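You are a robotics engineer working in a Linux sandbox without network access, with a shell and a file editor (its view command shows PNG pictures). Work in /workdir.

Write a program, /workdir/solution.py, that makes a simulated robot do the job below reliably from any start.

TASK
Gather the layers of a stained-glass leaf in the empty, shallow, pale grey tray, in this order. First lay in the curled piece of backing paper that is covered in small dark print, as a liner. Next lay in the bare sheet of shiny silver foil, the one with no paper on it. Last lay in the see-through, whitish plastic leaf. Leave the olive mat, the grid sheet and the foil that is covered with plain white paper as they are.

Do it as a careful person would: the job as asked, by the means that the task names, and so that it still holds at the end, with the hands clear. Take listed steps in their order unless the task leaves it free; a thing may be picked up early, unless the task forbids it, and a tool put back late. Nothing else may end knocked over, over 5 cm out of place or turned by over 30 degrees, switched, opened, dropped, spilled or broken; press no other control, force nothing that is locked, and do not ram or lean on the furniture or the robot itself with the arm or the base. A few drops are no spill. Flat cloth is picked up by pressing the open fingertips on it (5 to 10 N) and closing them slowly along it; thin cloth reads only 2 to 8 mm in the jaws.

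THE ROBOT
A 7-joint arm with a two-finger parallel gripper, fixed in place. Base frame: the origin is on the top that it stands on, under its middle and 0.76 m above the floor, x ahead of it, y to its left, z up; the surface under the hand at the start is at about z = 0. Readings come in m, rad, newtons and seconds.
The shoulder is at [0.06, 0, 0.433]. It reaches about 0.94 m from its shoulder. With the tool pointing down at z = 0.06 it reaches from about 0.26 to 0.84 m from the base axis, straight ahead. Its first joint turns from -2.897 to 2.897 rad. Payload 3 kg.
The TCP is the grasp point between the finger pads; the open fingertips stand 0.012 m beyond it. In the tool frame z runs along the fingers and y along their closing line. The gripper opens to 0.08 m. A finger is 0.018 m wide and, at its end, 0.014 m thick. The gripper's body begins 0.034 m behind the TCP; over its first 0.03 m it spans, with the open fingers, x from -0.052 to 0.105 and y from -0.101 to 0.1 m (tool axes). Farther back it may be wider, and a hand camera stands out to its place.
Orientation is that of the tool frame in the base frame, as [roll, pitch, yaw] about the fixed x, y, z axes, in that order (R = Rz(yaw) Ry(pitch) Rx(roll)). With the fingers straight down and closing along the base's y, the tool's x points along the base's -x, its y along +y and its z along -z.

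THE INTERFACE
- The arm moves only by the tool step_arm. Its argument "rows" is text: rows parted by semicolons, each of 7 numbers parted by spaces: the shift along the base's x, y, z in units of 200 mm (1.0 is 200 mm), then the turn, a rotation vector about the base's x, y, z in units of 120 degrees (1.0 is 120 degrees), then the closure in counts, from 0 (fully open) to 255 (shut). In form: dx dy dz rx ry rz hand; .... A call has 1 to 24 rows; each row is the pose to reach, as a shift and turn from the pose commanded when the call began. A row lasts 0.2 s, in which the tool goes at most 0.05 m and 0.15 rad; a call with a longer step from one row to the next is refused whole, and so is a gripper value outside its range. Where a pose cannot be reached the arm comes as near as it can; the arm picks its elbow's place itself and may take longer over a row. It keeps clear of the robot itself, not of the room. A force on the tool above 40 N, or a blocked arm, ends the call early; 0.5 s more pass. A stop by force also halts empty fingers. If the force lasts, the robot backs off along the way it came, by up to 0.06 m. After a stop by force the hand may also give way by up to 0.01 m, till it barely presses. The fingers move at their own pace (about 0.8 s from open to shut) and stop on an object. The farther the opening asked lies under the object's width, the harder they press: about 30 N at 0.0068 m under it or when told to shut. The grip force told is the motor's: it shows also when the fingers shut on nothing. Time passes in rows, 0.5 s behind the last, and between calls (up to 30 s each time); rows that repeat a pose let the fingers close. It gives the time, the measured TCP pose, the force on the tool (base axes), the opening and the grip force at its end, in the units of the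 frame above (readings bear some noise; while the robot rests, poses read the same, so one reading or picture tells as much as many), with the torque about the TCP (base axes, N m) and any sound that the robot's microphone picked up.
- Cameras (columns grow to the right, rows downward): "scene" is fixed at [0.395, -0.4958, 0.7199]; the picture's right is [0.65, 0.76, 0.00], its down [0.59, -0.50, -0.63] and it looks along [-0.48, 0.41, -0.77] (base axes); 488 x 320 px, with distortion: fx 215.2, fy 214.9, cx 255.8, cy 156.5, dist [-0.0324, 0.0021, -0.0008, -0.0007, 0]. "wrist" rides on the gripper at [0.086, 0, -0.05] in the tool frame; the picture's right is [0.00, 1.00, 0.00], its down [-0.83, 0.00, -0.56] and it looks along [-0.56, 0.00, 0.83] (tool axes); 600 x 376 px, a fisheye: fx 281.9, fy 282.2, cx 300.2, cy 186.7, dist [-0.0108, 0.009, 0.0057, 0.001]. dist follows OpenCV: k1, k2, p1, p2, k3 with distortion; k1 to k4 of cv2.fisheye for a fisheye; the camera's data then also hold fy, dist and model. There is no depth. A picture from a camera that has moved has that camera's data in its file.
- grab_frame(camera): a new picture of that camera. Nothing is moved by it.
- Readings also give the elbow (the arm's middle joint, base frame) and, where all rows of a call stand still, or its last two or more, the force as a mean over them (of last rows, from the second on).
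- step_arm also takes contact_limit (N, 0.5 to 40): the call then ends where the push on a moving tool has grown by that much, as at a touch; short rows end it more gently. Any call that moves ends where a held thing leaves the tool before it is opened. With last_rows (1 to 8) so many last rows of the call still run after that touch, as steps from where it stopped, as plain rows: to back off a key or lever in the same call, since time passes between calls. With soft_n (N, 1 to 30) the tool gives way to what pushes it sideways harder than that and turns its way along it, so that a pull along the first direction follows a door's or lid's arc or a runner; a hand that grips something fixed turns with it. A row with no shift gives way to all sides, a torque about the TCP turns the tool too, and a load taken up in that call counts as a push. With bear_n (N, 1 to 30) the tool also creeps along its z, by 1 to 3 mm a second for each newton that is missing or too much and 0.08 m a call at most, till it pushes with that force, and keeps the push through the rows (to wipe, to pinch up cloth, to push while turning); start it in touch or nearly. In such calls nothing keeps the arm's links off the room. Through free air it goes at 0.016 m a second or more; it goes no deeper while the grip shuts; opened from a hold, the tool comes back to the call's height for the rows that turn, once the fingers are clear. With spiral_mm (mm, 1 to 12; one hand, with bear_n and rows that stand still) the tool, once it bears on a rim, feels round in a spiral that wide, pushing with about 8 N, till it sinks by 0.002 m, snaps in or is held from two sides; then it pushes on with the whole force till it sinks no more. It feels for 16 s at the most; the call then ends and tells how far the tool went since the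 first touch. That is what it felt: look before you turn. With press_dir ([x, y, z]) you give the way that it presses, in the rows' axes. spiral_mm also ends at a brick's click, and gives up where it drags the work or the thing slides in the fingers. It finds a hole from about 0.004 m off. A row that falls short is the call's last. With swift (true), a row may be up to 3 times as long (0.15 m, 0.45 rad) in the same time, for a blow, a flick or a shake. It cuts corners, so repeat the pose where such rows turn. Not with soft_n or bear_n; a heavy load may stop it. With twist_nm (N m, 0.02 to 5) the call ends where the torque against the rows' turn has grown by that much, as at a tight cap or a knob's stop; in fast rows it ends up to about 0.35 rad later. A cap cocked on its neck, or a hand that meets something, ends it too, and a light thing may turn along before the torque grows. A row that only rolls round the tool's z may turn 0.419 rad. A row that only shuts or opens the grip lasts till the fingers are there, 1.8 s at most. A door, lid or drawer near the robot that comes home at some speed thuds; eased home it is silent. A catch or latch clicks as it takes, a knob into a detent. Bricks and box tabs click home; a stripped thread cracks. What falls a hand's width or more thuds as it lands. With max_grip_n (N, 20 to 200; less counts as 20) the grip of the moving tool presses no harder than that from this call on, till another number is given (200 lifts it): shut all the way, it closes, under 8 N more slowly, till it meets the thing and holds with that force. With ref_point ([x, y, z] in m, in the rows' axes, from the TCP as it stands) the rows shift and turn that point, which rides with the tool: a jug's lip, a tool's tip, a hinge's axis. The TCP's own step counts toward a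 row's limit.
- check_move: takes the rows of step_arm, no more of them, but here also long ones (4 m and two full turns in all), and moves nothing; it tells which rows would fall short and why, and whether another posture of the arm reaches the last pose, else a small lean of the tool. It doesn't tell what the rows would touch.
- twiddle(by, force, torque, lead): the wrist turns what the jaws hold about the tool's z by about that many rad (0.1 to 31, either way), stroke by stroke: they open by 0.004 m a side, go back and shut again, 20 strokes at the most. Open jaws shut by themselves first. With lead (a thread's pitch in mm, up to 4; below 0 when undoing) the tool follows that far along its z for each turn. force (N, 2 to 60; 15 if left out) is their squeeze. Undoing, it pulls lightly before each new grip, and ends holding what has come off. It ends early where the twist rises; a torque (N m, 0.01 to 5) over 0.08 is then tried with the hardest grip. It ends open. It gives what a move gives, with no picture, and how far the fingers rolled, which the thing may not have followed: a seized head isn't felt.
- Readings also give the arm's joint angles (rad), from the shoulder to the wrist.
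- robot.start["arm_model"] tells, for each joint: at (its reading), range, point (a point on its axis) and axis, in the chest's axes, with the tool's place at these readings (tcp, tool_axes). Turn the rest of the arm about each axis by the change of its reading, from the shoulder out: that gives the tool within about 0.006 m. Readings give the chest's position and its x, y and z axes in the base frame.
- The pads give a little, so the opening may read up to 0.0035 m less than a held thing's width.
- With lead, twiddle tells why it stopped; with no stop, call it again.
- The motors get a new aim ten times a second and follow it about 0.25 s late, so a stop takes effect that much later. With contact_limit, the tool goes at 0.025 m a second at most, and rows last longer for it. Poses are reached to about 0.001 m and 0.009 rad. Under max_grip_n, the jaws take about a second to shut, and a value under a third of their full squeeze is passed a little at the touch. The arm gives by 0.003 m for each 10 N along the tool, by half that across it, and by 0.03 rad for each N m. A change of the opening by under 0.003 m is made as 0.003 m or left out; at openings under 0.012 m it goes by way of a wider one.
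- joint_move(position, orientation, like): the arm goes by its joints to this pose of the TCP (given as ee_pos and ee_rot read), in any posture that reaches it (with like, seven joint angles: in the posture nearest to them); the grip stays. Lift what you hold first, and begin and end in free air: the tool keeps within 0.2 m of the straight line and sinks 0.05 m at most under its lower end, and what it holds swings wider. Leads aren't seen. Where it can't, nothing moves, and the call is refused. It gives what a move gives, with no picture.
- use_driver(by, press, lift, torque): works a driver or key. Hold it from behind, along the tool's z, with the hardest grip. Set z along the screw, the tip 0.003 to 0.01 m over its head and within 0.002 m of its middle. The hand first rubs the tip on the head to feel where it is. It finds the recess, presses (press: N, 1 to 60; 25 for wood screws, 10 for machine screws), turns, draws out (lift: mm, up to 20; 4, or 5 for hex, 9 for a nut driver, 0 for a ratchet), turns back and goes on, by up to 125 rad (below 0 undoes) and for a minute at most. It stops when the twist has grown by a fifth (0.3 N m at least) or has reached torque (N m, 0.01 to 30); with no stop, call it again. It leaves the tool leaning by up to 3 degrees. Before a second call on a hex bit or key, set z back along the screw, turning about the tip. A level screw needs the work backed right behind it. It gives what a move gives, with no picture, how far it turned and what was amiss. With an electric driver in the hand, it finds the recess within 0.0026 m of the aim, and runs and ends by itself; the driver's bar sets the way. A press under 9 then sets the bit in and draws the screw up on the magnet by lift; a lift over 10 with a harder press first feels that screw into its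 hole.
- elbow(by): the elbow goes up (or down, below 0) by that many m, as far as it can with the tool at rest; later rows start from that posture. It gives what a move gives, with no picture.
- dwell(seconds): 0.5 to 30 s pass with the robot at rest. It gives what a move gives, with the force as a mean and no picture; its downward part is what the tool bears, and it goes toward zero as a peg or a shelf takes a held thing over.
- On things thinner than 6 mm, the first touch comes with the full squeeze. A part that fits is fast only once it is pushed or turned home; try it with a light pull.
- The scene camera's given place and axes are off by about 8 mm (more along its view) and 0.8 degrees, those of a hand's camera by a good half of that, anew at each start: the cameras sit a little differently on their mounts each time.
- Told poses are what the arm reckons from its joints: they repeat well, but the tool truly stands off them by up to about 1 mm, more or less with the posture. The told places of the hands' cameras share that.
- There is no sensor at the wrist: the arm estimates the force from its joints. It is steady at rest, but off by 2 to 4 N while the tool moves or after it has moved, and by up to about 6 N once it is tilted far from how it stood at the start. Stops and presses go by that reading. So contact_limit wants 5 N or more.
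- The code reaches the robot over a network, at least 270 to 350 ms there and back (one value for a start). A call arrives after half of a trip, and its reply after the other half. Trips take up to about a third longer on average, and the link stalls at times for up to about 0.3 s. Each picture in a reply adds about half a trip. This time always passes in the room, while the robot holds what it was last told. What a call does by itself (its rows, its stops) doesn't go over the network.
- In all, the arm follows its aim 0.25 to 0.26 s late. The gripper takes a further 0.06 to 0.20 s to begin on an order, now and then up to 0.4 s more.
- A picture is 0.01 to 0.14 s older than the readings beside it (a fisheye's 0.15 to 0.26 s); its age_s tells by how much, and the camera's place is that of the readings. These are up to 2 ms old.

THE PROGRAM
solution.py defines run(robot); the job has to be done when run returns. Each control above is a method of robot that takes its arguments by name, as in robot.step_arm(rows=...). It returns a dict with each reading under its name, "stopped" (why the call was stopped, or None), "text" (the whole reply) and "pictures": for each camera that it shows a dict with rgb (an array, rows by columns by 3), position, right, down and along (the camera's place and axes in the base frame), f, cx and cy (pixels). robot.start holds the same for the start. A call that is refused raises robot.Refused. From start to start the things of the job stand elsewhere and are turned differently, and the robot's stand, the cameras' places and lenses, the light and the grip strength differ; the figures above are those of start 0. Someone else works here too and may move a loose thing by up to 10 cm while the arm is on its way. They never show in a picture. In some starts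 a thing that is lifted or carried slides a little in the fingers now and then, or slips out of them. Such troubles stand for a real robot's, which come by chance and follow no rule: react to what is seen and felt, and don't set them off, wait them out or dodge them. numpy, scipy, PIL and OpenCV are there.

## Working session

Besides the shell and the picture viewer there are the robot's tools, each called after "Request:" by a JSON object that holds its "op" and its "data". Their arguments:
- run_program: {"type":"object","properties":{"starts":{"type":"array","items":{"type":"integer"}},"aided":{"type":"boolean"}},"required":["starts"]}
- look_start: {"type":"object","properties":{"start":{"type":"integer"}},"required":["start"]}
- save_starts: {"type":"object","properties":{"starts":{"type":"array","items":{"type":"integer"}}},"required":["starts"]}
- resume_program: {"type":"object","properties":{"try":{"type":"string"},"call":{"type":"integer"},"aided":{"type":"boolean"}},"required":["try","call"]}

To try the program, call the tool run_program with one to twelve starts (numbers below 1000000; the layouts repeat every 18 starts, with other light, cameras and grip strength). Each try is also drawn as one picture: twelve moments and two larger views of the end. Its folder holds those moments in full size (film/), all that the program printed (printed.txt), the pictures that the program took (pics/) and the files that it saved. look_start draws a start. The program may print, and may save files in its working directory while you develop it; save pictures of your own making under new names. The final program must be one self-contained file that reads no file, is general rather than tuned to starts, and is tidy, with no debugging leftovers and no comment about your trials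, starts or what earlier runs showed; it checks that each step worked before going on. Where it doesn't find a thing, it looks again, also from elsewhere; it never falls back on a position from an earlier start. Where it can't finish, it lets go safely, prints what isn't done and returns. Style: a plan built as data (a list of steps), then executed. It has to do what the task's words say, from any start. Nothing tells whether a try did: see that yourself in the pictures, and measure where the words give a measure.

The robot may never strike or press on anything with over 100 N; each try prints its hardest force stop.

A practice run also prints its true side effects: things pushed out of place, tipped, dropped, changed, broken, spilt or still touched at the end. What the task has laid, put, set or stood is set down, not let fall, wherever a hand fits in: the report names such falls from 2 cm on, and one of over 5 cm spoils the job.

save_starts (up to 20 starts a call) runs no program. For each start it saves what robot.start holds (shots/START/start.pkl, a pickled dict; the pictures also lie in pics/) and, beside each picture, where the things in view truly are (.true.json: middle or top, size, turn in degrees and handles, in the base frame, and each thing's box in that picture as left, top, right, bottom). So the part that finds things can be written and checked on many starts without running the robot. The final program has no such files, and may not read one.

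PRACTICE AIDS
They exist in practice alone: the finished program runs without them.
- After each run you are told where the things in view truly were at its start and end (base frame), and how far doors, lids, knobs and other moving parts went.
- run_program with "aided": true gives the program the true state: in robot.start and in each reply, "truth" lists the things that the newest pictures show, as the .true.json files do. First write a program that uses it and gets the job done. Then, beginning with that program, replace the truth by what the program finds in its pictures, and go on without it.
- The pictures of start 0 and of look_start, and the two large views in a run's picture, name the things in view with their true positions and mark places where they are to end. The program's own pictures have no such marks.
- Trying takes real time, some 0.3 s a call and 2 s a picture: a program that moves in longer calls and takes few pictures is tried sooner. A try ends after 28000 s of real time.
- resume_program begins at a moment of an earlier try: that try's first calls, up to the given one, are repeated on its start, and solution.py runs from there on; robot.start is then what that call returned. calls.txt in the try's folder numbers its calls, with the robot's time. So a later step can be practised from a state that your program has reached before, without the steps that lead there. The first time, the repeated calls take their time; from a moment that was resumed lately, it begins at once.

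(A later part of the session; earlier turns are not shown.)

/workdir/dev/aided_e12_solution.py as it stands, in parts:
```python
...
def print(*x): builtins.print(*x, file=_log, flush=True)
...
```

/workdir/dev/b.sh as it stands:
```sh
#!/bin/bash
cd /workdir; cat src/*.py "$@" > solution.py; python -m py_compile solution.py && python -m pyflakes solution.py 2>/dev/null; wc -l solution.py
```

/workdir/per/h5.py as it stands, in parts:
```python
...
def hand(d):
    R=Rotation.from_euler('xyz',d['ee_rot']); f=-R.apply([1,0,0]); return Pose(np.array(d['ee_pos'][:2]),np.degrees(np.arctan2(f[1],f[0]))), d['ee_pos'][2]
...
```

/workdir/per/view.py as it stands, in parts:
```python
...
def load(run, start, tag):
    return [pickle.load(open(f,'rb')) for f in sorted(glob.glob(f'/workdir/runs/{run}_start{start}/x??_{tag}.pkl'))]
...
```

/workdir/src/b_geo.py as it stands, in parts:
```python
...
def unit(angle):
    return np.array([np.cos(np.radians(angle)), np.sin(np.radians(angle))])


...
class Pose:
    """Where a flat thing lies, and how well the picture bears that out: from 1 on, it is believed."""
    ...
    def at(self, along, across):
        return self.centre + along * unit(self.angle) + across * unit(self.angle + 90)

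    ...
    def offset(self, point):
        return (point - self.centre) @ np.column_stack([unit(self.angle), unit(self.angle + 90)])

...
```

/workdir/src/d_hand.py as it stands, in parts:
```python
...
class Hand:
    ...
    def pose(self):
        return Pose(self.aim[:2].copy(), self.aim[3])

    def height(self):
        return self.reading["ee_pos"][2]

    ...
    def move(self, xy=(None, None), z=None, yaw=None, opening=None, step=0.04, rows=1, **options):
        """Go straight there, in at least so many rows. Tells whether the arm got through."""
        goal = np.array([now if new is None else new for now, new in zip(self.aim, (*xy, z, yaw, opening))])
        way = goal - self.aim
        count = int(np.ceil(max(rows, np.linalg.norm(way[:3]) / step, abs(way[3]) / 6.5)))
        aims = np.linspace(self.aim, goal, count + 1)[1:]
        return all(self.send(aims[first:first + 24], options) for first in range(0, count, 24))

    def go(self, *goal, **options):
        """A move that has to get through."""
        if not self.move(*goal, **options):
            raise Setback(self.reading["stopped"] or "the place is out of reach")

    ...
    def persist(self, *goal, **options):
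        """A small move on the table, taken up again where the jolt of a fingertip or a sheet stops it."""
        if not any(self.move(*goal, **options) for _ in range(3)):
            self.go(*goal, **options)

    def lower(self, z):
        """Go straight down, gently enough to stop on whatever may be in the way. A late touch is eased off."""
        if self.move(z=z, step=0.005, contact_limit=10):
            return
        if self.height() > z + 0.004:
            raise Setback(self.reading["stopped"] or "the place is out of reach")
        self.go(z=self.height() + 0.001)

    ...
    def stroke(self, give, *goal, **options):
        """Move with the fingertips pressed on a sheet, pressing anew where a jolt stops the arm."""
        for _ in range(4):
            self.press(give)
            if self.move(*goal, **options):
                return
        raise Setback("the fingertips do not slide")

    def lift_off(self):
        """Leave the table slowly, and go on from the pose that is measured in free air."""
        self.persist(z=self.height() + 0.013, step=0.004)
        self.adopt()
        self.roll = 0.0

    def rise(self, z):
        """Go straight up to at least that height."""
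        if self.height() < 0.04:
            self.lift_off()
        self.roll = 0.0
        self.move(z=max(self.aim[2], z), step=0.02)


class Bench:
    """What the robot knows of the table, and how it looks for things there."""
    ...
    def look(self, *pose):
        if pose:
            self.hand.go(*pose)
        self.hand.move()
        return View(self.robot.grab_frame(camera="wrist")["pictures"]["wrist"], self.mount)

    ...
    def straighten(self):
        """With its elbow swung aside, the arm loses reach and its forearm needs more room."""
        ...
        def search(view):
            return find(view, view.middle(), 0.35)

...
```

```bash
cd /workdir; python - <<'E'
import pickle,glob,numpy as np
rows=[]
for f in glob.glob('shots/4??/start.pkl'):
    s=pickle.load(open(f,'rb')); n=int(f.split('/')[1])
    rows.append((n,np.round(s['ee_pos'],3).tolist(),np.round(s['joint angles'],2).tolist(),np.round(s['elbow'],2).tolist()))
print(len(rows)); P=np.array([r[1] for r in rows]); print(P.min(0),P.max(0))
for r in sorted(rows,key=lambda r:r[2][2]):
    if abs(r[2][2])>0.42 or r[1][0]<-0.2 or r[1][1]>0.56: print(r[0],r[0]%18,*r[1:])
E
```

```text
100
[-0.165  0.166  0.199] [0.605 0.531 0.307]
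442 10 [-0.024, 0.485, 0.222] [2.23, 0.24, -0.47, 2.42, 0.22, 0.52, 1.59] [-0.0, 0.14, 0.72]
409 13 [0.0, 0.486, 0.238] [2.18, 0.18, -0.47, 2.44, 0.16, 0.55, 1.58] [0.02, 0.13, 0.73]
445 13 [0.007, 0.485, 0.241] [2.16, 0.17, -0.47, 2.44, 0.15, 0.55, 1.57] [0.02, 0.13, 0.73]
453 3 [-0.016, 0.485, 0.224] [2.2, 0.23, -0.46, 2.43, 0.2, 0.52, 1.58] [0.0, 0.14, 0.72]
476 8 [0.006, 0.418, 0.252] [1.23, -0.04, 0.47, 2.66, 0.04, 0.52, 1.67] [0.04, 0.07, 0.75]
433 1 [0.053, 0.382, 0.279] [1.12, -0.25, 0.5, 2.77, 0.21, 0.6, 1.44] [0.02, 0.01, 0.76]
491 5 [-0.029, 0.374, 0.297] [1.11, -0.35, 0.75, 2.74, 0.37, 0.69, 1.54] [-0.01, -0.02, 0.75]
438 6 [0.008, 0.39, 0.301] [0.97, -0.33, 0.78, 2.71, 0.36, 0.7, 1.44] [-0.01, -0.01, 0.75]
467 17 [-0.012, 0.385, 0.287] [0.95, -0.31, 0.86, 2.72, 0.39, 0.66, 1.48] [-0.02, 0.0, 0.75]
439 7 [-0.093, 0.322, 0.29] [0.87, -0.85, 1.26, 2.76, 1.0, 1.02, 1.3] [-0.14, -0.12, 0.66]
441 9 [-0.093, 0.323, 0.266] [0.81, -0.83, 1.36, 2.76, 1.07, 0.97, 1.27] [-0.15, -0.11, 0.66]
472 4 [-0.152, 0.396, 0.23] [0.54, 0.92, 1.45, 2.47, -1.21, 1.01, -3.42] [0.24, 0.2, 0.62]
478 10 [-0.09, 0.324, 0.232] [0.7, -0.82, 1.52, 2.76, 1.19, 0.9, 1.2] [-0.17, -0.08, 0.65]
465 15 [-0.143, 0.383, 0.279] [0.41, 1.02, 1.65, 2.51, -1.17, 1.18, -3.43] [0.27, 0.18, 0.6]
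```

```bash
cd /workdir; for s in 215 237; do echo "--- $s"; sed -n '/== find the plastic leaf/,$p' runs/033_start$s/log.txt | cut -c1-210 | sed 's/\[\[.*//' | head -75; done
```

```text
--- 215
== find the plastic leaf
    find_leaf [136, 352] a0 r1.33 | aceta c[135,352,0] top0 o1.0 
    find_leaf [136, 352] a0 r1.32 | aceta c[135,352,0] top0 o1.0 
    find_leaf [140, 356] a0 r1.11 | aceta c[135,352,0] top0 o1.0 
    find_leaf [467, -90] a0 r0.07 | aceta c[135,352,0] top0 o1.0 
  #85 pic x19_find_leaf p[135, 342, 170] w80.0
    find_leaf [134, 351] a0 r1.33 | aceta c[135,352,0] top0 o1.0 
  #88 pic x20_find_leaf p[133, 341, 111] w80.0
    find_leaf [135, 351] a0 r1.33 | aceta c[135,352,0] top0 o1.0 
== draw the leaf clear of the tray
== pick up the leaf
  #89 t178 p[139.2,352.9,60.9] y105 r+0.6 F[0.4,0.5,-0.6] w58.1 g0.1   aceta c[135,352,0] top0 o1.0 
  #90 t181 p[140.2,352.7,15.4] y105 r+0.5 F[-0.3,-0.4,-0.7] w58.1 g0.1 contact_limit   aceta c[135,352,0] top0 o1.0 
  #91 pic x21_low_pick_leaf p[140, 353, 15] w58.1
  #92 t183 p[140.1,353.1,13.2] y105 r+0.5 F[-0.6,-0.8,0.1] w58.1 g0.0   aceta c[135,352,0] top0 o1.0 
  #93 t184 p[140.1,352.9,13.6] y105 r+0.7 F[1.2,2.0,1.4] w58.1 g0.0   aceta c[134,351,0] top0 o1.0 
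  #94 t187 p[151.5,356.0,13.2] y105 r+1.0 F[0.1,-0.3,-0.4] w28.2 g0.1   aceta c[134,352,0] top0 o1.0 
  #95 t189 p[151.0,356.1,29.0] y105 r+1.0 F[0.7,-0.3,-2.2] w28.2 g0.0   aceta c[134,352,0] top0 o1.0 
  #96 t190 p[151.5,356.1,65.0] y105 r-0.1 F[0.0,0.6,-1.6] w28.2 g0.0   aceta c[134,352,0] top0 o1.0 
  #97 t191 p[151.7,356.4,65.1] y105 r-0.1 F[-0.1,0.5,-1.7] w28.2 g0.1   aceta c[134,352,0] top0 o1.0 
  #98 pic x22_pick_leaf p[152, 356, 65] w28.2
    find_leaf [135, 351] a0 r1.33 | aceta c[134,352,0] top0 o1.0 
!! SETBACK Setback('it did not come along')
  #99 t193 p[151.7,356.3,65.1] y105 r-0.1 F[0.0,0.5,-1.6] w28.2 g0.2   aceta c[134,352,0] top0 o1.0 
  #100 t194 p[151.7,356.4,65.1] y105 r-0.1 F[-0.1,0.5,-1.5] w28.2 g0.2   aceta c[134,352,0] top0 o1.0 
  #101 pic x23_pick_leaf p[152, 356, 65] w28.2
    find_leaf [135, 352] a0 r1.33 | aceta c[134,352,0] top0 o1.0 
  #102 t195 p[151.4,356.1,70.4] y105 r-0.1 F[-0.1,-0.1,-2.4] w28.2 g0.0   aceta c[134,352,0] top0 o1.0 
== find the plastic leaf
  #106 pic x24_find_leaf p[135, 341, 170] w79.8
    find_leaf [134, 351] a0 r1.33 | aceta c[134,352,0] top0 o1.0 
  #109 pic x25_find_leaf p[134, 341, 110] w79.8
    find_leaf [134, 351] a0 r1.33 | aceta c[134,352,0] top0 o1.0 
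== draw the leaf clear of the tray
== pick up the leaf
  #110 t204 p[140.7,351.0,59.7] y90 r+0.1 F[0.6,0.4,-0.5] w57.8 g0.1   aceta c[134,352,0] top0 o1.0 
  #111 t207 p[140.1,351.5,15.0] y90 r+0.1 F[1.5,-0.9,-2.2] w57.8 g0.1 contact_limit   aceta c[134,352,0] top0 o1.0 
  #112 pic x26_low_pick_leaf p[140, 352, 15] w57.8
  #113 t209 p[140.1,351.8,13.2] y90 r+0.2 F[1.3,-3.3,14.3] w57.8 g0.1   aceta c[134,352,0] top0 o1.0 
  #114 t210 p[140.6,351.0,13.4] y90 r+0.6 F[0.3,-0.3,-0.1] w57.8 g0.0  STOP stopped in row 1: the force on the tool passed its limit at 40 N (the readings are from after the stop); the c aceta c[131,351,0] top0
  #115 t212 p[141.2,352.0,13.2] y90 r+0.8 F[0.6,0.5,-0.6] w57.8 g0.0  STOP stopped in row 2: the force on the tool passed its limit at 40 N (the readings are from after the stop); the c aceta c[131,351,0] top0 
  #116 t213 p[141.8,352.9,13.8] y90 r+0.7 F[1.8,0.0,0.5] w57.8 g0.0  STOP stopped in row 2: the force on the tool passed its limit at 40 N (the readings are from after the stop); the c aceta c[129,351,0] top0 o
  #117 t214 p[142.4,352.9,12.7] y90 r+0.8 F[-0.5,-2.0,13.4] w57.8 g0.2   aceta c[129,351,0] top0 o1.0 
  #118 t215 p[142.4,352.9,12.7] y90 r+0.8 F[0.5,-1.5,12.2] w57.8 g0.0   aceta c[129,351,0] top0 o1.0 
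  #119 t218 p[152.8,352.0,14.2] y90 r+1.0 F[-0.8,-0.7,1.0] w26.9 g1.1  STOP stopped in row 5: the held thing left the tool; the commanded pose is now the measured one aceta c[149,351,8] top21 o0.91 
  #120 t220 p[153.2,353.1,14.5] y90 r+0.9 F[-0.1,0.1,0.6] w26.9 g1.5  STOP stopped in row 2: the force on the tool passed its limit at 40 N (the readings are from after the stop); the c aceta c[149,353,8] top23
  #121 t221 p[153.3,353.5,13.0] y90 r+0.6 F[-0.9,-6.0,27.4] w26.9 g2.0   aceta c[149,353,7] top22 o0.91 
  #122 t222 p[153.4,354.3,13.0] y90 r+0.8 F[0.7,-0.5,6.1] w26.9 g1.4   aceta c[149,354,7] top22 o0.91 
  #123 t224 p[152.5,353.2,13.4] y90 r+0.8 F[1.3,1.5,6.5] w26.9 g0.9   aceta c[148,353,7] top22 o0.9 
  #124 t226 p[152.6,352.0,28.7] y90 r+0.7 F[-0.7,-0.1,-1.4] w26.7 g0.6   aceta c[146,351,19] top34 o0.87 
  #125 t227 p[152.2,351.8,64.3] y90 r+0.2 F[1.1,0.1,-2.3] w26.7 g0.4   aceta c[147,350,54] top70 o0.76 
  #126 t228 p[152.2,352.0,64.1] y90 r+0.2 F[0.8,0.1,-2.2] w26.7 g0.5   aceta c[147,350,54] top69 o0.76 
  #127 pic x27_pick_leaf p[152, 352, 64] w26.7
    find_leaf [129, 326] a0 r0.01 | aceta c[147,350,54] top69 o0.76 
== carry the leaf to the tray
  #128 t231 p[242.8,549.6,64.3] y91 r+0.1 F[-0.5,0.0,-1.4] w26.7 g1.1   aceta c[237,548,54] top70 o0.75 
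  #129 t232 p[242.5,549.2,64.6] y91 r-0.0 F[-0.7,0.1,-1.7] w26.7 g0.8   aceta c[237,548,54] top70 o0.76 
  #130 t233 p[242.6,549.2,64.5] y91 r-0.0 F[-0.6,0.0,-1.7] w26.7 g0.4   aceta c[237,548,54] top70 o0.76 
  #131 pic x28_carry_leaf p[243, 549, 64] w26.7
    find_tray [246, 520] a91 r0.90 | tray[243, 524] -89.0
== lay the leaf in
  #132 t236 p[244.3,548.2,64.4] y91 r-0.0 F[-0.9,0.4,-1.6] w26.7 g0.5   aceta c[239,547,54] top70 o0.76 
  #133 t238 p[244.7,548.0,35.2] y91 r-0.0 F[0.4,-0.1,0.0] w26.7 g0.9 contact_limit   aceta c[239,546,26] top40 o0.82 
  #134 pic x29_low_lay_leaf p[245, 548, 35] w26.7
    find_tray [245, 588] a91 r0.47 | tray[243, 524] -89.0
  #135 t242 p[254.5,548.2,21.9] y91 r-0.0 F[0.4,-0.2,-0.6] w26.7 g0.5   aceta c[248,547,14] top27 o0.93 
  #136 t244 p[266.3,548.5,21.7] y91 r+0.0 F[0.3,-0.3,-1.2] w52.6 g0.2   aceta c[241,545,8] top12 o1.0 
== see the leaf lie in the tray
  #137 t246 p[267.5,548.2,34.6] y91 r+0.0 F[1.0,0.5,-1.3] w52.6 g0.1   aceta c[241,545,8] top12 o1.0 
  #138 t247 p[267.1,547.9,69.5] y91 r+0.0 F[0.7,0.0,-1.9] w52.6 g0.1   aceta c[241,545,8] top12 o1.0 
    find_tray [242, 523] a91 r2.15 | tray[243, 524] -89.0
    find_tray [244, 522] a91 r1.42 | tray[243, 524] -89.0
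    find_tray [244, 520] a91 r0.83 | tray[243, 524] -89.0
    find_tray [239, 500] a181 r0.66 | tray[243, 524] -89.0
  #142 pic x30_see_leaf p[242, 513, 170] w79.7
--- 237
== find the plastic leaf
    find_leaf [135, 403] a0 r1.33 | aceta c[135,402,0] top0 o1.0 
    find_leaf [134, 403] a0 r0.17 | aceta c[135,402,0] top0 o1.0 
    find_leaf [137, 403] a0 r0.44 | aceta c[135,402,0] top0 o1.0 
    find_leaf [381, 93] a0 r0.19 | aceta c[135,402,0] top0 o1.0 
  #82 pic x19_find_leaf p[134, 392, 170] w79.8
    find_leaf [135, 401] a0 r1.33 | aceta c[135,402,0] top0 o1.0 
  #85 pic x20_find_leaf p[135, 391, 110] w79.8
    find_leaf [135, 401] a0 r1.33 | aceta c[135,402,0] top0 o1.0 
== draw the leaf clear of the tray
  #86 t166 p[135.4,392.7,59.8] y94 r-0.0 F[-0.6,-2.3,-2.2] w14.3 g0.0   aceta c[135,402,0] top0 o1.0 
  #87 t169 p[134.6,393.3,15.1] y94 r+0.0 F[-0.7,-0.2,-0.3] w14.3 g0.1 contact_limit   aceta c[135,402,0] top0 o1.0 
  #88 pic x21_low_draw_leaf p[135, 393, 15] w14.3
  #89 t171 p[134.8,393.1,13.4] y94 r+0.0 F[-0.1,-2.9,-0.5] w14.3 g0.0   aceta c[135,402,0] top0 o1.0 
  #90 t172 p[134.8,393.2,13.3] y94 r-0.0 F[-1.6,-3.1,7.3] w14.3 g0.1   aceta c[135,402,0] top0 o1.0 
  MOVED marker tray 3 call 91 draw_leaf
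  #91 t174 p[137.2,372.2,13.4] y94 r-0.0 F[-2.5,1.1,4.9] w14.3 g0.0   aceta c[137,381,0] top0 o1.0 
  #92 t175 p[136.8,370.4,26.3] y94 r+0.0 F[-2.3,-1.0,-0.7] w14.3 g0.0   aceta c[137,380,0] top0 o1.0 
  #93 t177 p[135.8,371.1,70.3] y94 r-0.1 F[-1.6,-2.3,-1.5] w14.3 g0.2   aceta c[137,380,0] top0 o1.0 
  #97 pic x22_draw_leaf p[135, 392, 170] w80.1
    find_leaf [137, 379] a0 r1.33 | aceta c[137,380,0] top0 o1.0 
  #100 pic x23_draw_leaf p[137, 370, 110] w80.1
    find_leaf [136, 378] a0 r1.33 | aceta c[137,380,0] top0 o1.0 
== pick up the leaf
  #101 t186 p[139.8,375.9,60.1] y60 r+0.6 F[-2.2,-0.4,-0.5] w58.1 g0.0   aceta c[137,380,0] top0 o1.0 
  #102 t188 p[140.2,376.3,15.0] y60 r+0.6 F[-3.8,-1.4,0.7] w58.1 g0.0 contact_limit   aceta c[137,380,0] top0 o1.0 
  #103 pic x24_low_pick_leaf p[140, 376, 15] w58.1
  #104 t190 p[140.0,376.8,13.6] y60 r+0.4 F[-1.5,0.1,-0.1] w58.1 g0.1   aceta c[137,380,0] top0 o1.0 
  #105 t192 p[139.6,377.0,15.2] y60 r+0.3 F[-2.8,0.9,-0.8] w58.1 g0.0  STOP stopped in row 1: the force on the tool passed its limit at 40 N (the readings are from after the stop); the c aceta c[139,379,0] top0
  #106 t193 p[139.7,377.7,13.7] y60 r+0.1 F[0.1,0.4,-0.5] w58.1 g0.0  STOP stopped in row 2: the force on the tool passed its limit at 40 N (the readings are from after the stop); the c aceta c[140,378,0] top0 
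  #107 t195 p[139.7,377.7,13.8] y60 r+0.1 F[-1.9,-0.1,-0.9] w58.1 g0.1  STOP stopped in row 2: the force on the tool passed its limit at 40 N (the readings are from after the stop); the c aceta c[142,378,0] top
  #108 t196 p[139.4,378.6,13.6] y60 r-0.1 F[-2.9,-0.9,-0.7] w57.7 g0.0  STOP stopped in row 2: the force on the tool passed its limit at 40 N (the readings are from after the stop); the c aceta c[146,376,0] top
  #109 t198 p[139.8,379.1,13.3] y60 r-0.4 F[-1.4,0.7,1.5] w57.7 g0.0  STOP stopped in row 2: the force on the tool passed its limit at 40 N (the readings are from after the stop); the c aceta c[150,374,0] top1 
  #110 t200 p[138.3,379.8,13.4] y60 r+0.1 F[-5.8,1.0,-3.3] w58.1 g0.2  STOP stopped in row 2: the force on the tool passed its limit at 40 N (the readings are from after the stop); the c aceta c[154,373,0] top1
  #111 t201 p[139.0,379.2,13.6] y60 r-0.1 F[-0.1,-1.6,0.7] w58.1 g0.0   aceta c[156,371,0] top1 o1.0 
!! SETBACK Setback('the fingertips do not come to rest')
  #112 t203 p[137.8,380.8,29.9] y60 r-0.3 F[-1.0,-0.7,-1.1] w58.1 g0.1   aceta c[158,369,0] top1 o1.0 
  #113 t204 p[137.2,379.7,65.0] y60 r+0.3 F[-3.1,-1.2,-1.9] w58.1 g0.0   aceta c[158,369,0] top1 o1.0 
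  #114 t206 p[137.4,379.9,65.0] y60 r+0.2 F[-2.3,-0.9,-1.3] w58.1 g0.0   aceta c[158,369,0] top1 o1.0 
  #115 pic x25_pick_leaf p[137, 380, 65] w58.1
    find_leaf [157, 367] a0 r1.30 | aceta c[158,369,0] top1 o1.0 
  #116 t207 p[138.3,380.6,70.4] y60 r+0.2 F[-2.4,-2.0,-1.3] w58.1 g0.0   aceta c[158,369,0] top1 o1.0 
== find the plastic leaf
  #120 pic x26_find_leaf p[136, 367, 169] w80.1
    find_leaf [158, 368] a0 r1.33 | aceta c[158,369,0] top1 o1.0 
  #123 pic x27_find_leaf p[157, 358, 110] w80.1
    find_leaf [157, 367] a0 r1.33 | aceta c[158,369,0] top1 o1.0 
== draw the leaf clear of the tray
== pick up the leaf
  #124 t216 p[162.4,363.8,60.0] y60 r+0.8 F[-1.5,-1.0,0.0] w57.7 g0.0   aceta c[158,369,0] top1 o1.0 
  #125 t219 p[162.3,363.9,15.2] y60 r+0.7 F[-1.0,0.9,-1.6] w57.7 g0.1 contact_limit   aceta c[158,369,0] top1 o1.0 
  #126 pic x28_low_pick_leaf p[162, 364, 15] w57.7
  #127 t221 p[161.5,364.7,13.7] y60 r+0.5 F[-4.9,0.8,-1.7] w57.7 g0.0   aceta c[158,369,0] top1 o1.0 
  #128 t222 p[161.9,364.4,14.2] y60 r+0.2 F[-1.3,0.4,3.1] w57.7 g0.1  STOP stopped in row 1: the force on the tool passed its limit at 40 N (the readings are from after the stop); the c aceta c[161,368,0] top1 
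  #129 t224 p[161.8,365.3,13.7] y60 r-0.0 F[-3.0,0.7,-1.2] w57.7 g0.0  STOP stopped in row 2: the force on the tool passed its limit at 40 N (the readings are from after the stop); the c aceta c[163,367,0] top1
  MOVED bone folder 2 call 130 pick_leaf
  #130 t225 p[161.4,365.8,14.2] y60 r+0.1 F[-2.5,1.5,0.7] w57.7 g0.0  STOP stopped in row 2: the force on the tool passed its limit at 40 N (the readings are from after the stop); the c aceta c[164,366,0] top1 
  #131 t227 p[161.4,366.5,14.6] y60 r-0.1 F[-4.4,-1.9,0.8] w57.7 g0.1  STOP stopped in row 2: the force on the tool passed its limit at 40 N (the readings are from after the stop); the c aceta c[166,366,0] top1
  MOVED bone folder 4 call 132 pick_leaf
  #132 t228 p[161.6,367.3,13.8] y60 r+0.1 F[-1.2,0.1,-1.3] w47.9 g0.1  STOP stopped in row 2: the force on the tool passed its limit at 40 N (the readings are from after the stop); the c aceta c[167,361,0] top1
  MOVED bone folder 6 call 133 pick_leaf
  #133 t229 p[161.4,368.0,13.6] y60 r+0.1 F[-2.9,0.5,3.4] w57.7 g0.1   aceta c[171,360,0] top2 o1.0 
  MOVED bone folder 12 call 134 pick_leaf
  #134 t232 p[171.6,359.3,13.5] y60 r-0.2 F[-2.6,-0.2,-0.2] w27.3 g0.1   aceta c[179,350,0] top1 o1.0 
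  #135 t234 p[171.7,359.6,28.8] y60 r-0.2 F[-2.0,-0.3,-1.0] w27.3 g0.0   aceta c[179,350,0] top1 o1.0 
  #136 t235 p[171.2,359.5,65.8] y60 r+0.4 F[-1.0,-0.8,-1.4] w27.3 g0.1   aceta c[179,350,0] top1 o1.0 
  #137 t236 p[171.2,359.6,65.4] y60 r+0.3 F[-1.0,-0.8,-1.1] w27.3 g0.1   aceta c[179,350,0] top1 o1.0 
  #138 pic x29_pick_leaf p[171, 360, 65] w27.3
    find_leaf [178, 342] a0 r0.38 | aceta c[179,350,0] top1 o1.0 
== carry the leaf to the tray
  #139 t239 p[200.8,554.4,65.5] y94 r+0.1 F[-2.9,-1.2,-0.6] w27.3 g0.1   aceta c[179,350,0] top1 o1.0 
  #140 t240 p[200.7,553.9,65.6] y94 r+0.1 F[-1.7,-1.3,-0.7] w27.3 g0.1   aceta c[179,350,0] top1 o1.0 
  #141 t241 p[200.7,553.9,65.5] y94 r+0.1 F[-1.7,-1.4,-0.3] w27.3 g0.1   aceta c[179,350,0] top1 o1.0 
  #142 pic x30_carry_leaf p[201, 554, 66] w27.3
    find_tray [209, 523] a6 r1.13 | tray[209, 525] -174.0
```

```bash
cd /workdir; grep -l -i "acetate\|leaf" dev/e*.py; for f in e7 e8 e9 e10 e11; do echo "--- $f"; wc -l dev/$f.py; done; cat dev/e10.py | head -70; ls runs | head -60 | tr '\n' ' '
```

```text
dev/e1.py
dev/e12.py
dev/e2.py
dev/e3.py
dev/e4.py
dev/e5.py
dev/e6.py
dev/e7.py
--- e7
70 dev/e7.py
--- e8
23 dev/e8.py
--- e9
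25 dev/e9.py
--- e10
17 dev/e10.py
--- e11
20 dev/e11.py
def L(a, tag):
    r = a.last; R = Rot.from_euler('xyz', r['ee_rot']).as_matrix()
    print(f"{tag:8s} t{r['clock']:.1f} cz{a.p[2]*1e3:.1f} z{r['ee_pos'][2]*1e3:.1f} roll{R[2,1]*1e3:+.0f} pit{R[2,0]*1e3:+.0f} F{np.round(np.array(r['wrist_force'])-a.F0,1)} T{np.round(np.array(r['ft_torque'])-a.t0,2)} w{r['gripper_width']*1e3:.1f} g{r['gripper_force']}", (r['stopped'] or '')[:17])
def run(robot):
    a = Arm(robot)
    a.move([a.p[0],a.p[1],0.27]); a.move([0.45,-0.02,0.15], tool(90))
    xy=[0.45,-0.04]
    for pitch,roll in ((0,0.7),(1,0),(1,0.7),(2,0),(2,0.7),(4,0.7),(-2,0.7),(8,0)):
        print('--',pitch,roll)
        a.move([*xy,0.02], tool(90,pitch,roll), counts(0.058), step=0.02)
        a.F0=np.array(a.last['wrist_force']); a.t0=np.array(a.last['ft_torque'])
        z=0.0092+0.009*abs(np.sin(np.radians(pitch)))
        a.move([*xy,z+0.005]); a.move([*xy,z], step=0.001); L(a,'down')
        for w0,w1 in ((0.058,0.028),(0.028,0.058)):
            if a.last['stopped']: a.move([*xy,z], step=0.001); L(a,'again')
            a.send([(a.p,a.R,counts(w)) for w in np.linspace(w0,w1,7)[1:]]); L(a,'slide')
        a.move(a.p+[0,0,0.01]); a.sync()
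002_start16 003_start7 004_start7 005_start10 005_start15 005_start2 005_start6 005_start7 005_start9 006_start10 006_start15 006_start2 006_start6 006_start7 006_start9 007_start10 007_start15 007_start2 007_start6 007_start7 007_start9 008_start0 008_start10 008_start14 008_start15 008_start2 008_start3 008_start4 008_start5 008_start6 008_start7 008_start8 008_start9 009_start13 009_start14 009_start15 009_start17 009_start2 009_start4 010_start18 010_start19 010_start20 010_start21 010_start22 010_start23 010_start24 010_start25 011_start22 012_start22 013_start20 013_start23 014_start20 014_start23 014_start27 015_start16 015_start22 015_start34 015_start4 015_start40 015_start52 
```

```bash
cd /workdir; python - <<'E'
import glob,re
for f in sorted(glob.glob('runs/*/log.txt')):
    t=open(f).read()
    for m in re.finditer(r'== pick up the leaf\n(.*?)(?=\n== |\Z)',t,re.S):
        b=m.group(1); L=[l for l in b.split('\n') if re.match(r'  #\d+ t',l)]
        if len(L)<4: continue
        yaw=re.search(r' y(-?\d+) r(\S+)',L[1]); 
        low=[l for l in L[2:] if float(re.search(r'p\[.*?,.*?,(.*?)\]',l).group(1))<16]
        zs=[re.search(r'p\[.*?,.*?,(.*?)\]',l).group(1)+('!' if 'STOP' in l else '') for l in low]
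        print(f.split('/')[1],'y',yaw.group(1),'r',yaw.group(2),'FAIL' if 'SETBACK' in b else 'ok  ',' '.join(zs)[:90])
E
```

```text
018_start9 y 105 r +0.4 ok   13.0 12.8 13.4
018_start9 y 90 r +0.4 ok   13.0 13.0 12.8
019_start108 y 90 r +0.5 ok   13.1 13.0 13.2
019_start109 y 105 r +0.6 ok   12.9 13.0 13.2
019_start110 y 105 r +0.4 ok   13.3 13.2! 12.9 13.0
019_start111 y 105 r +0.2 FAIL 13.7 13.3! 13.0 13.2 14.6!
019_start111 y 105 r +0.5 ok   14.4 13.2 13.5! 13.4! 13.2 13.3 14.1!
019_start112 y 90 r +0.5 ok   12.9 12.8 12.7
019_start113 y 90 r +0.5 ok   12.7 12.6 12.9
019_start114 y 90 r +0.4 FAIL 13.2 12.8 13.1! 13.2
019_start114 y 45 r +0.4 FAIL 13.5! 14.1! 13.3 13.8! 13.4 13.3
019_start114 y 60 r +0.4 FAIL 13.5 13.4 13.5! 13.1
019_start114 y 60 r +0.5 ok   13.0 12.8 13.1
019_start115 y 90 r +0.6 ok   12.9 12.9 13.2
019_start124 y 90 r +0.6 ok   12.8 12.8 14.0! 13.1
022_start116 y 120 r +0.5 ok   12.9 12.7 13.3
022_start117 y 105 r +0.6 ok   12.9 12.9 12.8 15.2!
022_start118 y 90 r +0.4 FAIL 13.2 13.1 13.7
022_start118 y 90 r +0.8 ok   13.1 13.1 13.6
022_start119 y 90 r +0.4 ok   13.0 12.8 13.5
022_start120 y 105 r +0.3 FAIL 13.0 13.1! 12.9 13.2
022_start126 y 60 r +0.4 ok   12.7 13.4! 12.4 12.4 12.7
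022_start129 y 120 r +0.3 ok   12.9 14.5! 13.8! 13.5! 13.0 13.3! 12.8 13.0
022_start132 y 90 r +0.9 ok   12.9 12.9 12.8
024_start121 y 105 r +0.5 ok   12.7 12.2 12.6
024_start122 y 105 r +0.3 FAIL 13.0 12.9! 13.1 13.6
024_start122 y 90 r +0.5 ok   12.9 12.9 13.9! 13.3 13.6 13.4
024_start123 y 90 r +0.3 ok   13.0 12.8 12.9
024_start150 y 90 r +0.6 ok   13.0 13.0 13.0
028_start200 y 105 r +0.9 ok   13.1 13.1 13.6 15.2!
028_start213 y 105 r +0.3 ok   12.9 13.1! 12.9 14.0! 13.1 13.4! 13.2 13.4! 13.1 13.3! 13.2 13.3
028_start233 y 105 r +0.5 ok   12.8 12.8 12.9
028_start233 y 90 r +0.5 ok   12.8 12.7 13.2
033_start202 y 90 r +0.4 ok   12.9 12.9 14.0! 13.3 13.7! 13.1 13.4 13.6
033_start212 y 105 r +0.4 FAIL 13.5 13.0! 13.2! 13.4 13.1
033_start212 y 105 r +0.5 ok   13.6 13.0 12.9 13.1
033_start214 y 90 r +0.9 ok   12.9 12.8 14.1! 14.1 13.8
033_start215 y 105 r +0.5 FAIL 13.2 13.6 13.2
033_start215 y 90 r +0.1 ok   13.2 13.4! 13.2! 13.8! 12.7 12.7 14.2! 14.5! 13.0 13.0 13.4
033_start237 y 60 r +0.6 FAIL 13.6 15.2! 13.7! 13.8! 13.6! 13.3! 13.4! 13.6
033_start237 y 60 r +0.7 ok   13.7 14.2! 13.7! 14.2! 14.6! 13.8! 13.6 13.5
```

```bash
cd /workdir; cat > dev/x_leaf.py <<'E'

# ===== experiment: repeated leaf pinches (aided)
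class _R:
    def __init__(s, r): s.r, s.start, s.Refused, s.T, s.tr = r, r.start, r.Refused, {}, []; s.note(r.start)
    def note(s, rep):
        for t in rep.get('truth') or []: s.T[t['name']] = t
        return rep
    def step_arm(s, **k):
        r = s.note(s.r.step_arm(**k))
        if r['ee_pos'][2] < 0.0149 or r['stopped']: s.tr.append(f"{r['ee_pos'][2]*1e3:.1f}/{r['wrist_force'][2]:.0f}" + ('' if not r['stopped'] else '!' if 'force' in r['stopped'] else '?'))
        return r
    def grab_frame(s, **k): return s.note(s.r.grab_frame(**k))
    def check_move(s, **k): return s.r.check_move(**k)
    def joint_move(s, **k): return s.note(s.r.joint_move(**k))
    def leaf(s): return s.T['uncolored acetate leaf']
def pinch(hand, leaf, roll=0.5, w0=0.058, w1=0.028, give=0.0034, step=0.002, rows=5, face=0.0345, bear=None):
    hand.roll = roll
    grip = Pose(leaf.at(face - w0/2, 0.0), leaf.angle + 90)
    hand.go(grip.centre, 0.03, grip.angle, w0)
    hand.lower(0.015)
    goal = leaf.at(face - w1/2 - 0.003, 0.0)
    if bear:
        hand.move(rows=6, bear_n=bear); hand.move(goal, opening=w1, rows=rows, bear_n=bear)
    else:
        for _ in range(3):
            for _ in range(5):
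                if abs(hand.height() - give - hand.aim[2]) < 0.0005: break
                hand.move(z=hand.height() - give, step=step)
            else: break
            if hand.move(goal, opening=w1, rows=rows): break
    hand.lift_off()
VARIANTS = {}
def run(robot):
    R = _R(robot); b = Bench(R); h = b.hand; b.straighten()
    rng = np.random.default_rng(int(abs(robot.start['ee_pos'][0])*1e4))
    out = open('trials.txt', 'w')
    b.look((0.2, 0.40), 0.27, 90)
    spot = np.array(R.leaf()['centre'][:2]); h.go(spot, 0.05, 90)
    names = list(VARIANTS); k0 = rng.integers(len(names))
    for n in range(N_TRIALS):
        try:
            c = np.array(R.leaf()['centre'][:2])
            if np.linalg.norm(c - spot) > 0.012:
                h.go(c, 0.03, 90, 0.014); h.lower(0.015); h.stroke(0.0025, spot, step=0.004); h.lift_off(); c = np.array(R.leaf()['centre'][:2])
            name = names[(n + k0) % len(names)]; side = rng.uniform(-35, 20)
            R.tr = []; t0 = h.reading['clock']
            leaf = Pose(c + rng.normal(0, 0.0008, 2), side)
            pinch(h, leaf, **VARIANTS[name]); tr = ' '.join(R.tr)
            h.persist(z=0.05, step=0.02); t = R.leaf(); ok = t['centre'][2] > 0.015
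            cs = np.array(t['own_corners'])[:, :2] - t['centre'][:2]
            print(name, 'ok  ' if ok else 'FAIL', f"side{side:.0f} stops{tr.count('!')} z{t['centre'][2]*1e3:.0f} top{t['top_z']*1e3:.0f} o{t['lies_open']} w{h.reading['gripper_width']*1e3:.1f} d{np.round(leaf.offset(np.array(t['centre'][:2]))*1e3).astype(int).tolist()}".replace(', ', ','), tr, file=out, flush=True)
            if ok:
                w = h.aim[4]; h.go(spot + 0.002*unit(side), 0.03, step=0.01); h.persist(h.pose().at(0.0, -0.008), 0.018, step=0.003); h.persist(h.pose().at(0.0, -(0.058-w)/2), opening=0.058, rows=6); h.persist(z=0.035, step=0.01)
            else: h.persist(z=0.035)
        except (Setback, robot.Refused) as e:
            print('ERR', e, file=out, flush=True); h.rise(0.04)
E
cat > dev/xv1.py <<'E'
N_TRIALS = 36
VARIANTS = dict(
  cur=dict(),
  w50=dict(w0=0.050, w1=0.024),
  w42=dict(w0=0.042, w1=0.020),
  slow=dict(step=0.0005),
  soft=dict(give=0.0022),
  roll0=dict(roll=0.0),
  roll1=dict(roll=1.2),
  bear=dict(bear=9),
  w50soft=dict(w0=0.050, w1=0.024, give=0.0022, step=0.0007),
)
E
dev/b.sh dev/x_leaf.py dev/xv1.py; python - <<'E'
import json,glob
for n in range(200,218):
    T={t['name']:t for f in glob.glob(f'/workdir/shots/{n}/pics/*.true.json') for t in (lambda j: j if isinstance(j,list) else j['things'])(json.load(open(f)))}
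    print(n,n%18,[ (k[:6],T[k]['centre'][:2]) for k in ('uncolored acetate leaf','marker tray','bone folder') if k in T])
E
```

```text
1032 solution.py
200 2 [('uncolo', [0.135, 0.402]), ('marker', [0.224, 0.564])]
201 3 [('uncolo', [0.135, 0.402]), ('marker', [0.207, 0.527])]
202 4 [('uncolo', [0.085, 0.402]), ('marker', [0.195, 0.565]), ('bone f', [0.213, 0.39])]
203 5 [('uncolo', [0.135, 0.402]), ('marker', [0.219, 0.528]), ('bone f', [0.263, 0.39])]
204 6 [('uncolo', [0.135, 0.402]), ('marker', [0.232, 0.519]), ('bone f', [0.263, 0.39])]
205 7 [('uncolo', [0.135, 0.402]), ('marker', [0.205, 0.537]), ('bone f', [0.263, 0.39])]
206 8 [('uncolo', [0.135, 0.402]), ('marker', [0.204, 0.536])]
207 9 [('uncolo', [0.135, 0.402]), ('marker', [0.237, 0.525]), ('bone f', [0.263, 0.39])]
208 10 [('uncolo', [0.135, 0.402]), ('marker', [0.243, 0.528])]
209 11 [('uncolo', [0.135, 0.402]), ('marker', [0.225, 0.525]), ('bone f', [0.263, 0.39])]
210 12 [('uncolo', [0.135, 0.402]), ('marker', [0.236, 0.533]), ('bone f', [0.263, 0.39])]
211 13 [('uncolo', [0.135, 0.352]), ('marker', [0.215, 0.506]), ('bone f', [0.263, 0.34])]
212 14 [('uncolo', [0.135, 0.352]), ('marker', [0.237, 0.502]), ('bone f', [0.263, 0.34])]
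213 15 [('uncolo', [0.135, 0.402]), ('marker', [0.214, 0.562]), ('bone f', [0.263, 0.39])]
214 16 [('uncolo', [0.085, 0.352]), ('marker', [0.184, 0.495])]
215 17 [('uncolo', [0.135, 0.352]), ('marker', [0.243, 0.524])]
216 0 [('uncolo', [0.135, 0.402]), ('marker', [0.209, 0.519]), ('bone f', [0.263, 0.39])]
217 1 [('uncolo', [0.135, 0.352]), ('marker', [0.2, 0.505]), ('bone f', [0.263, 0.34])]
```

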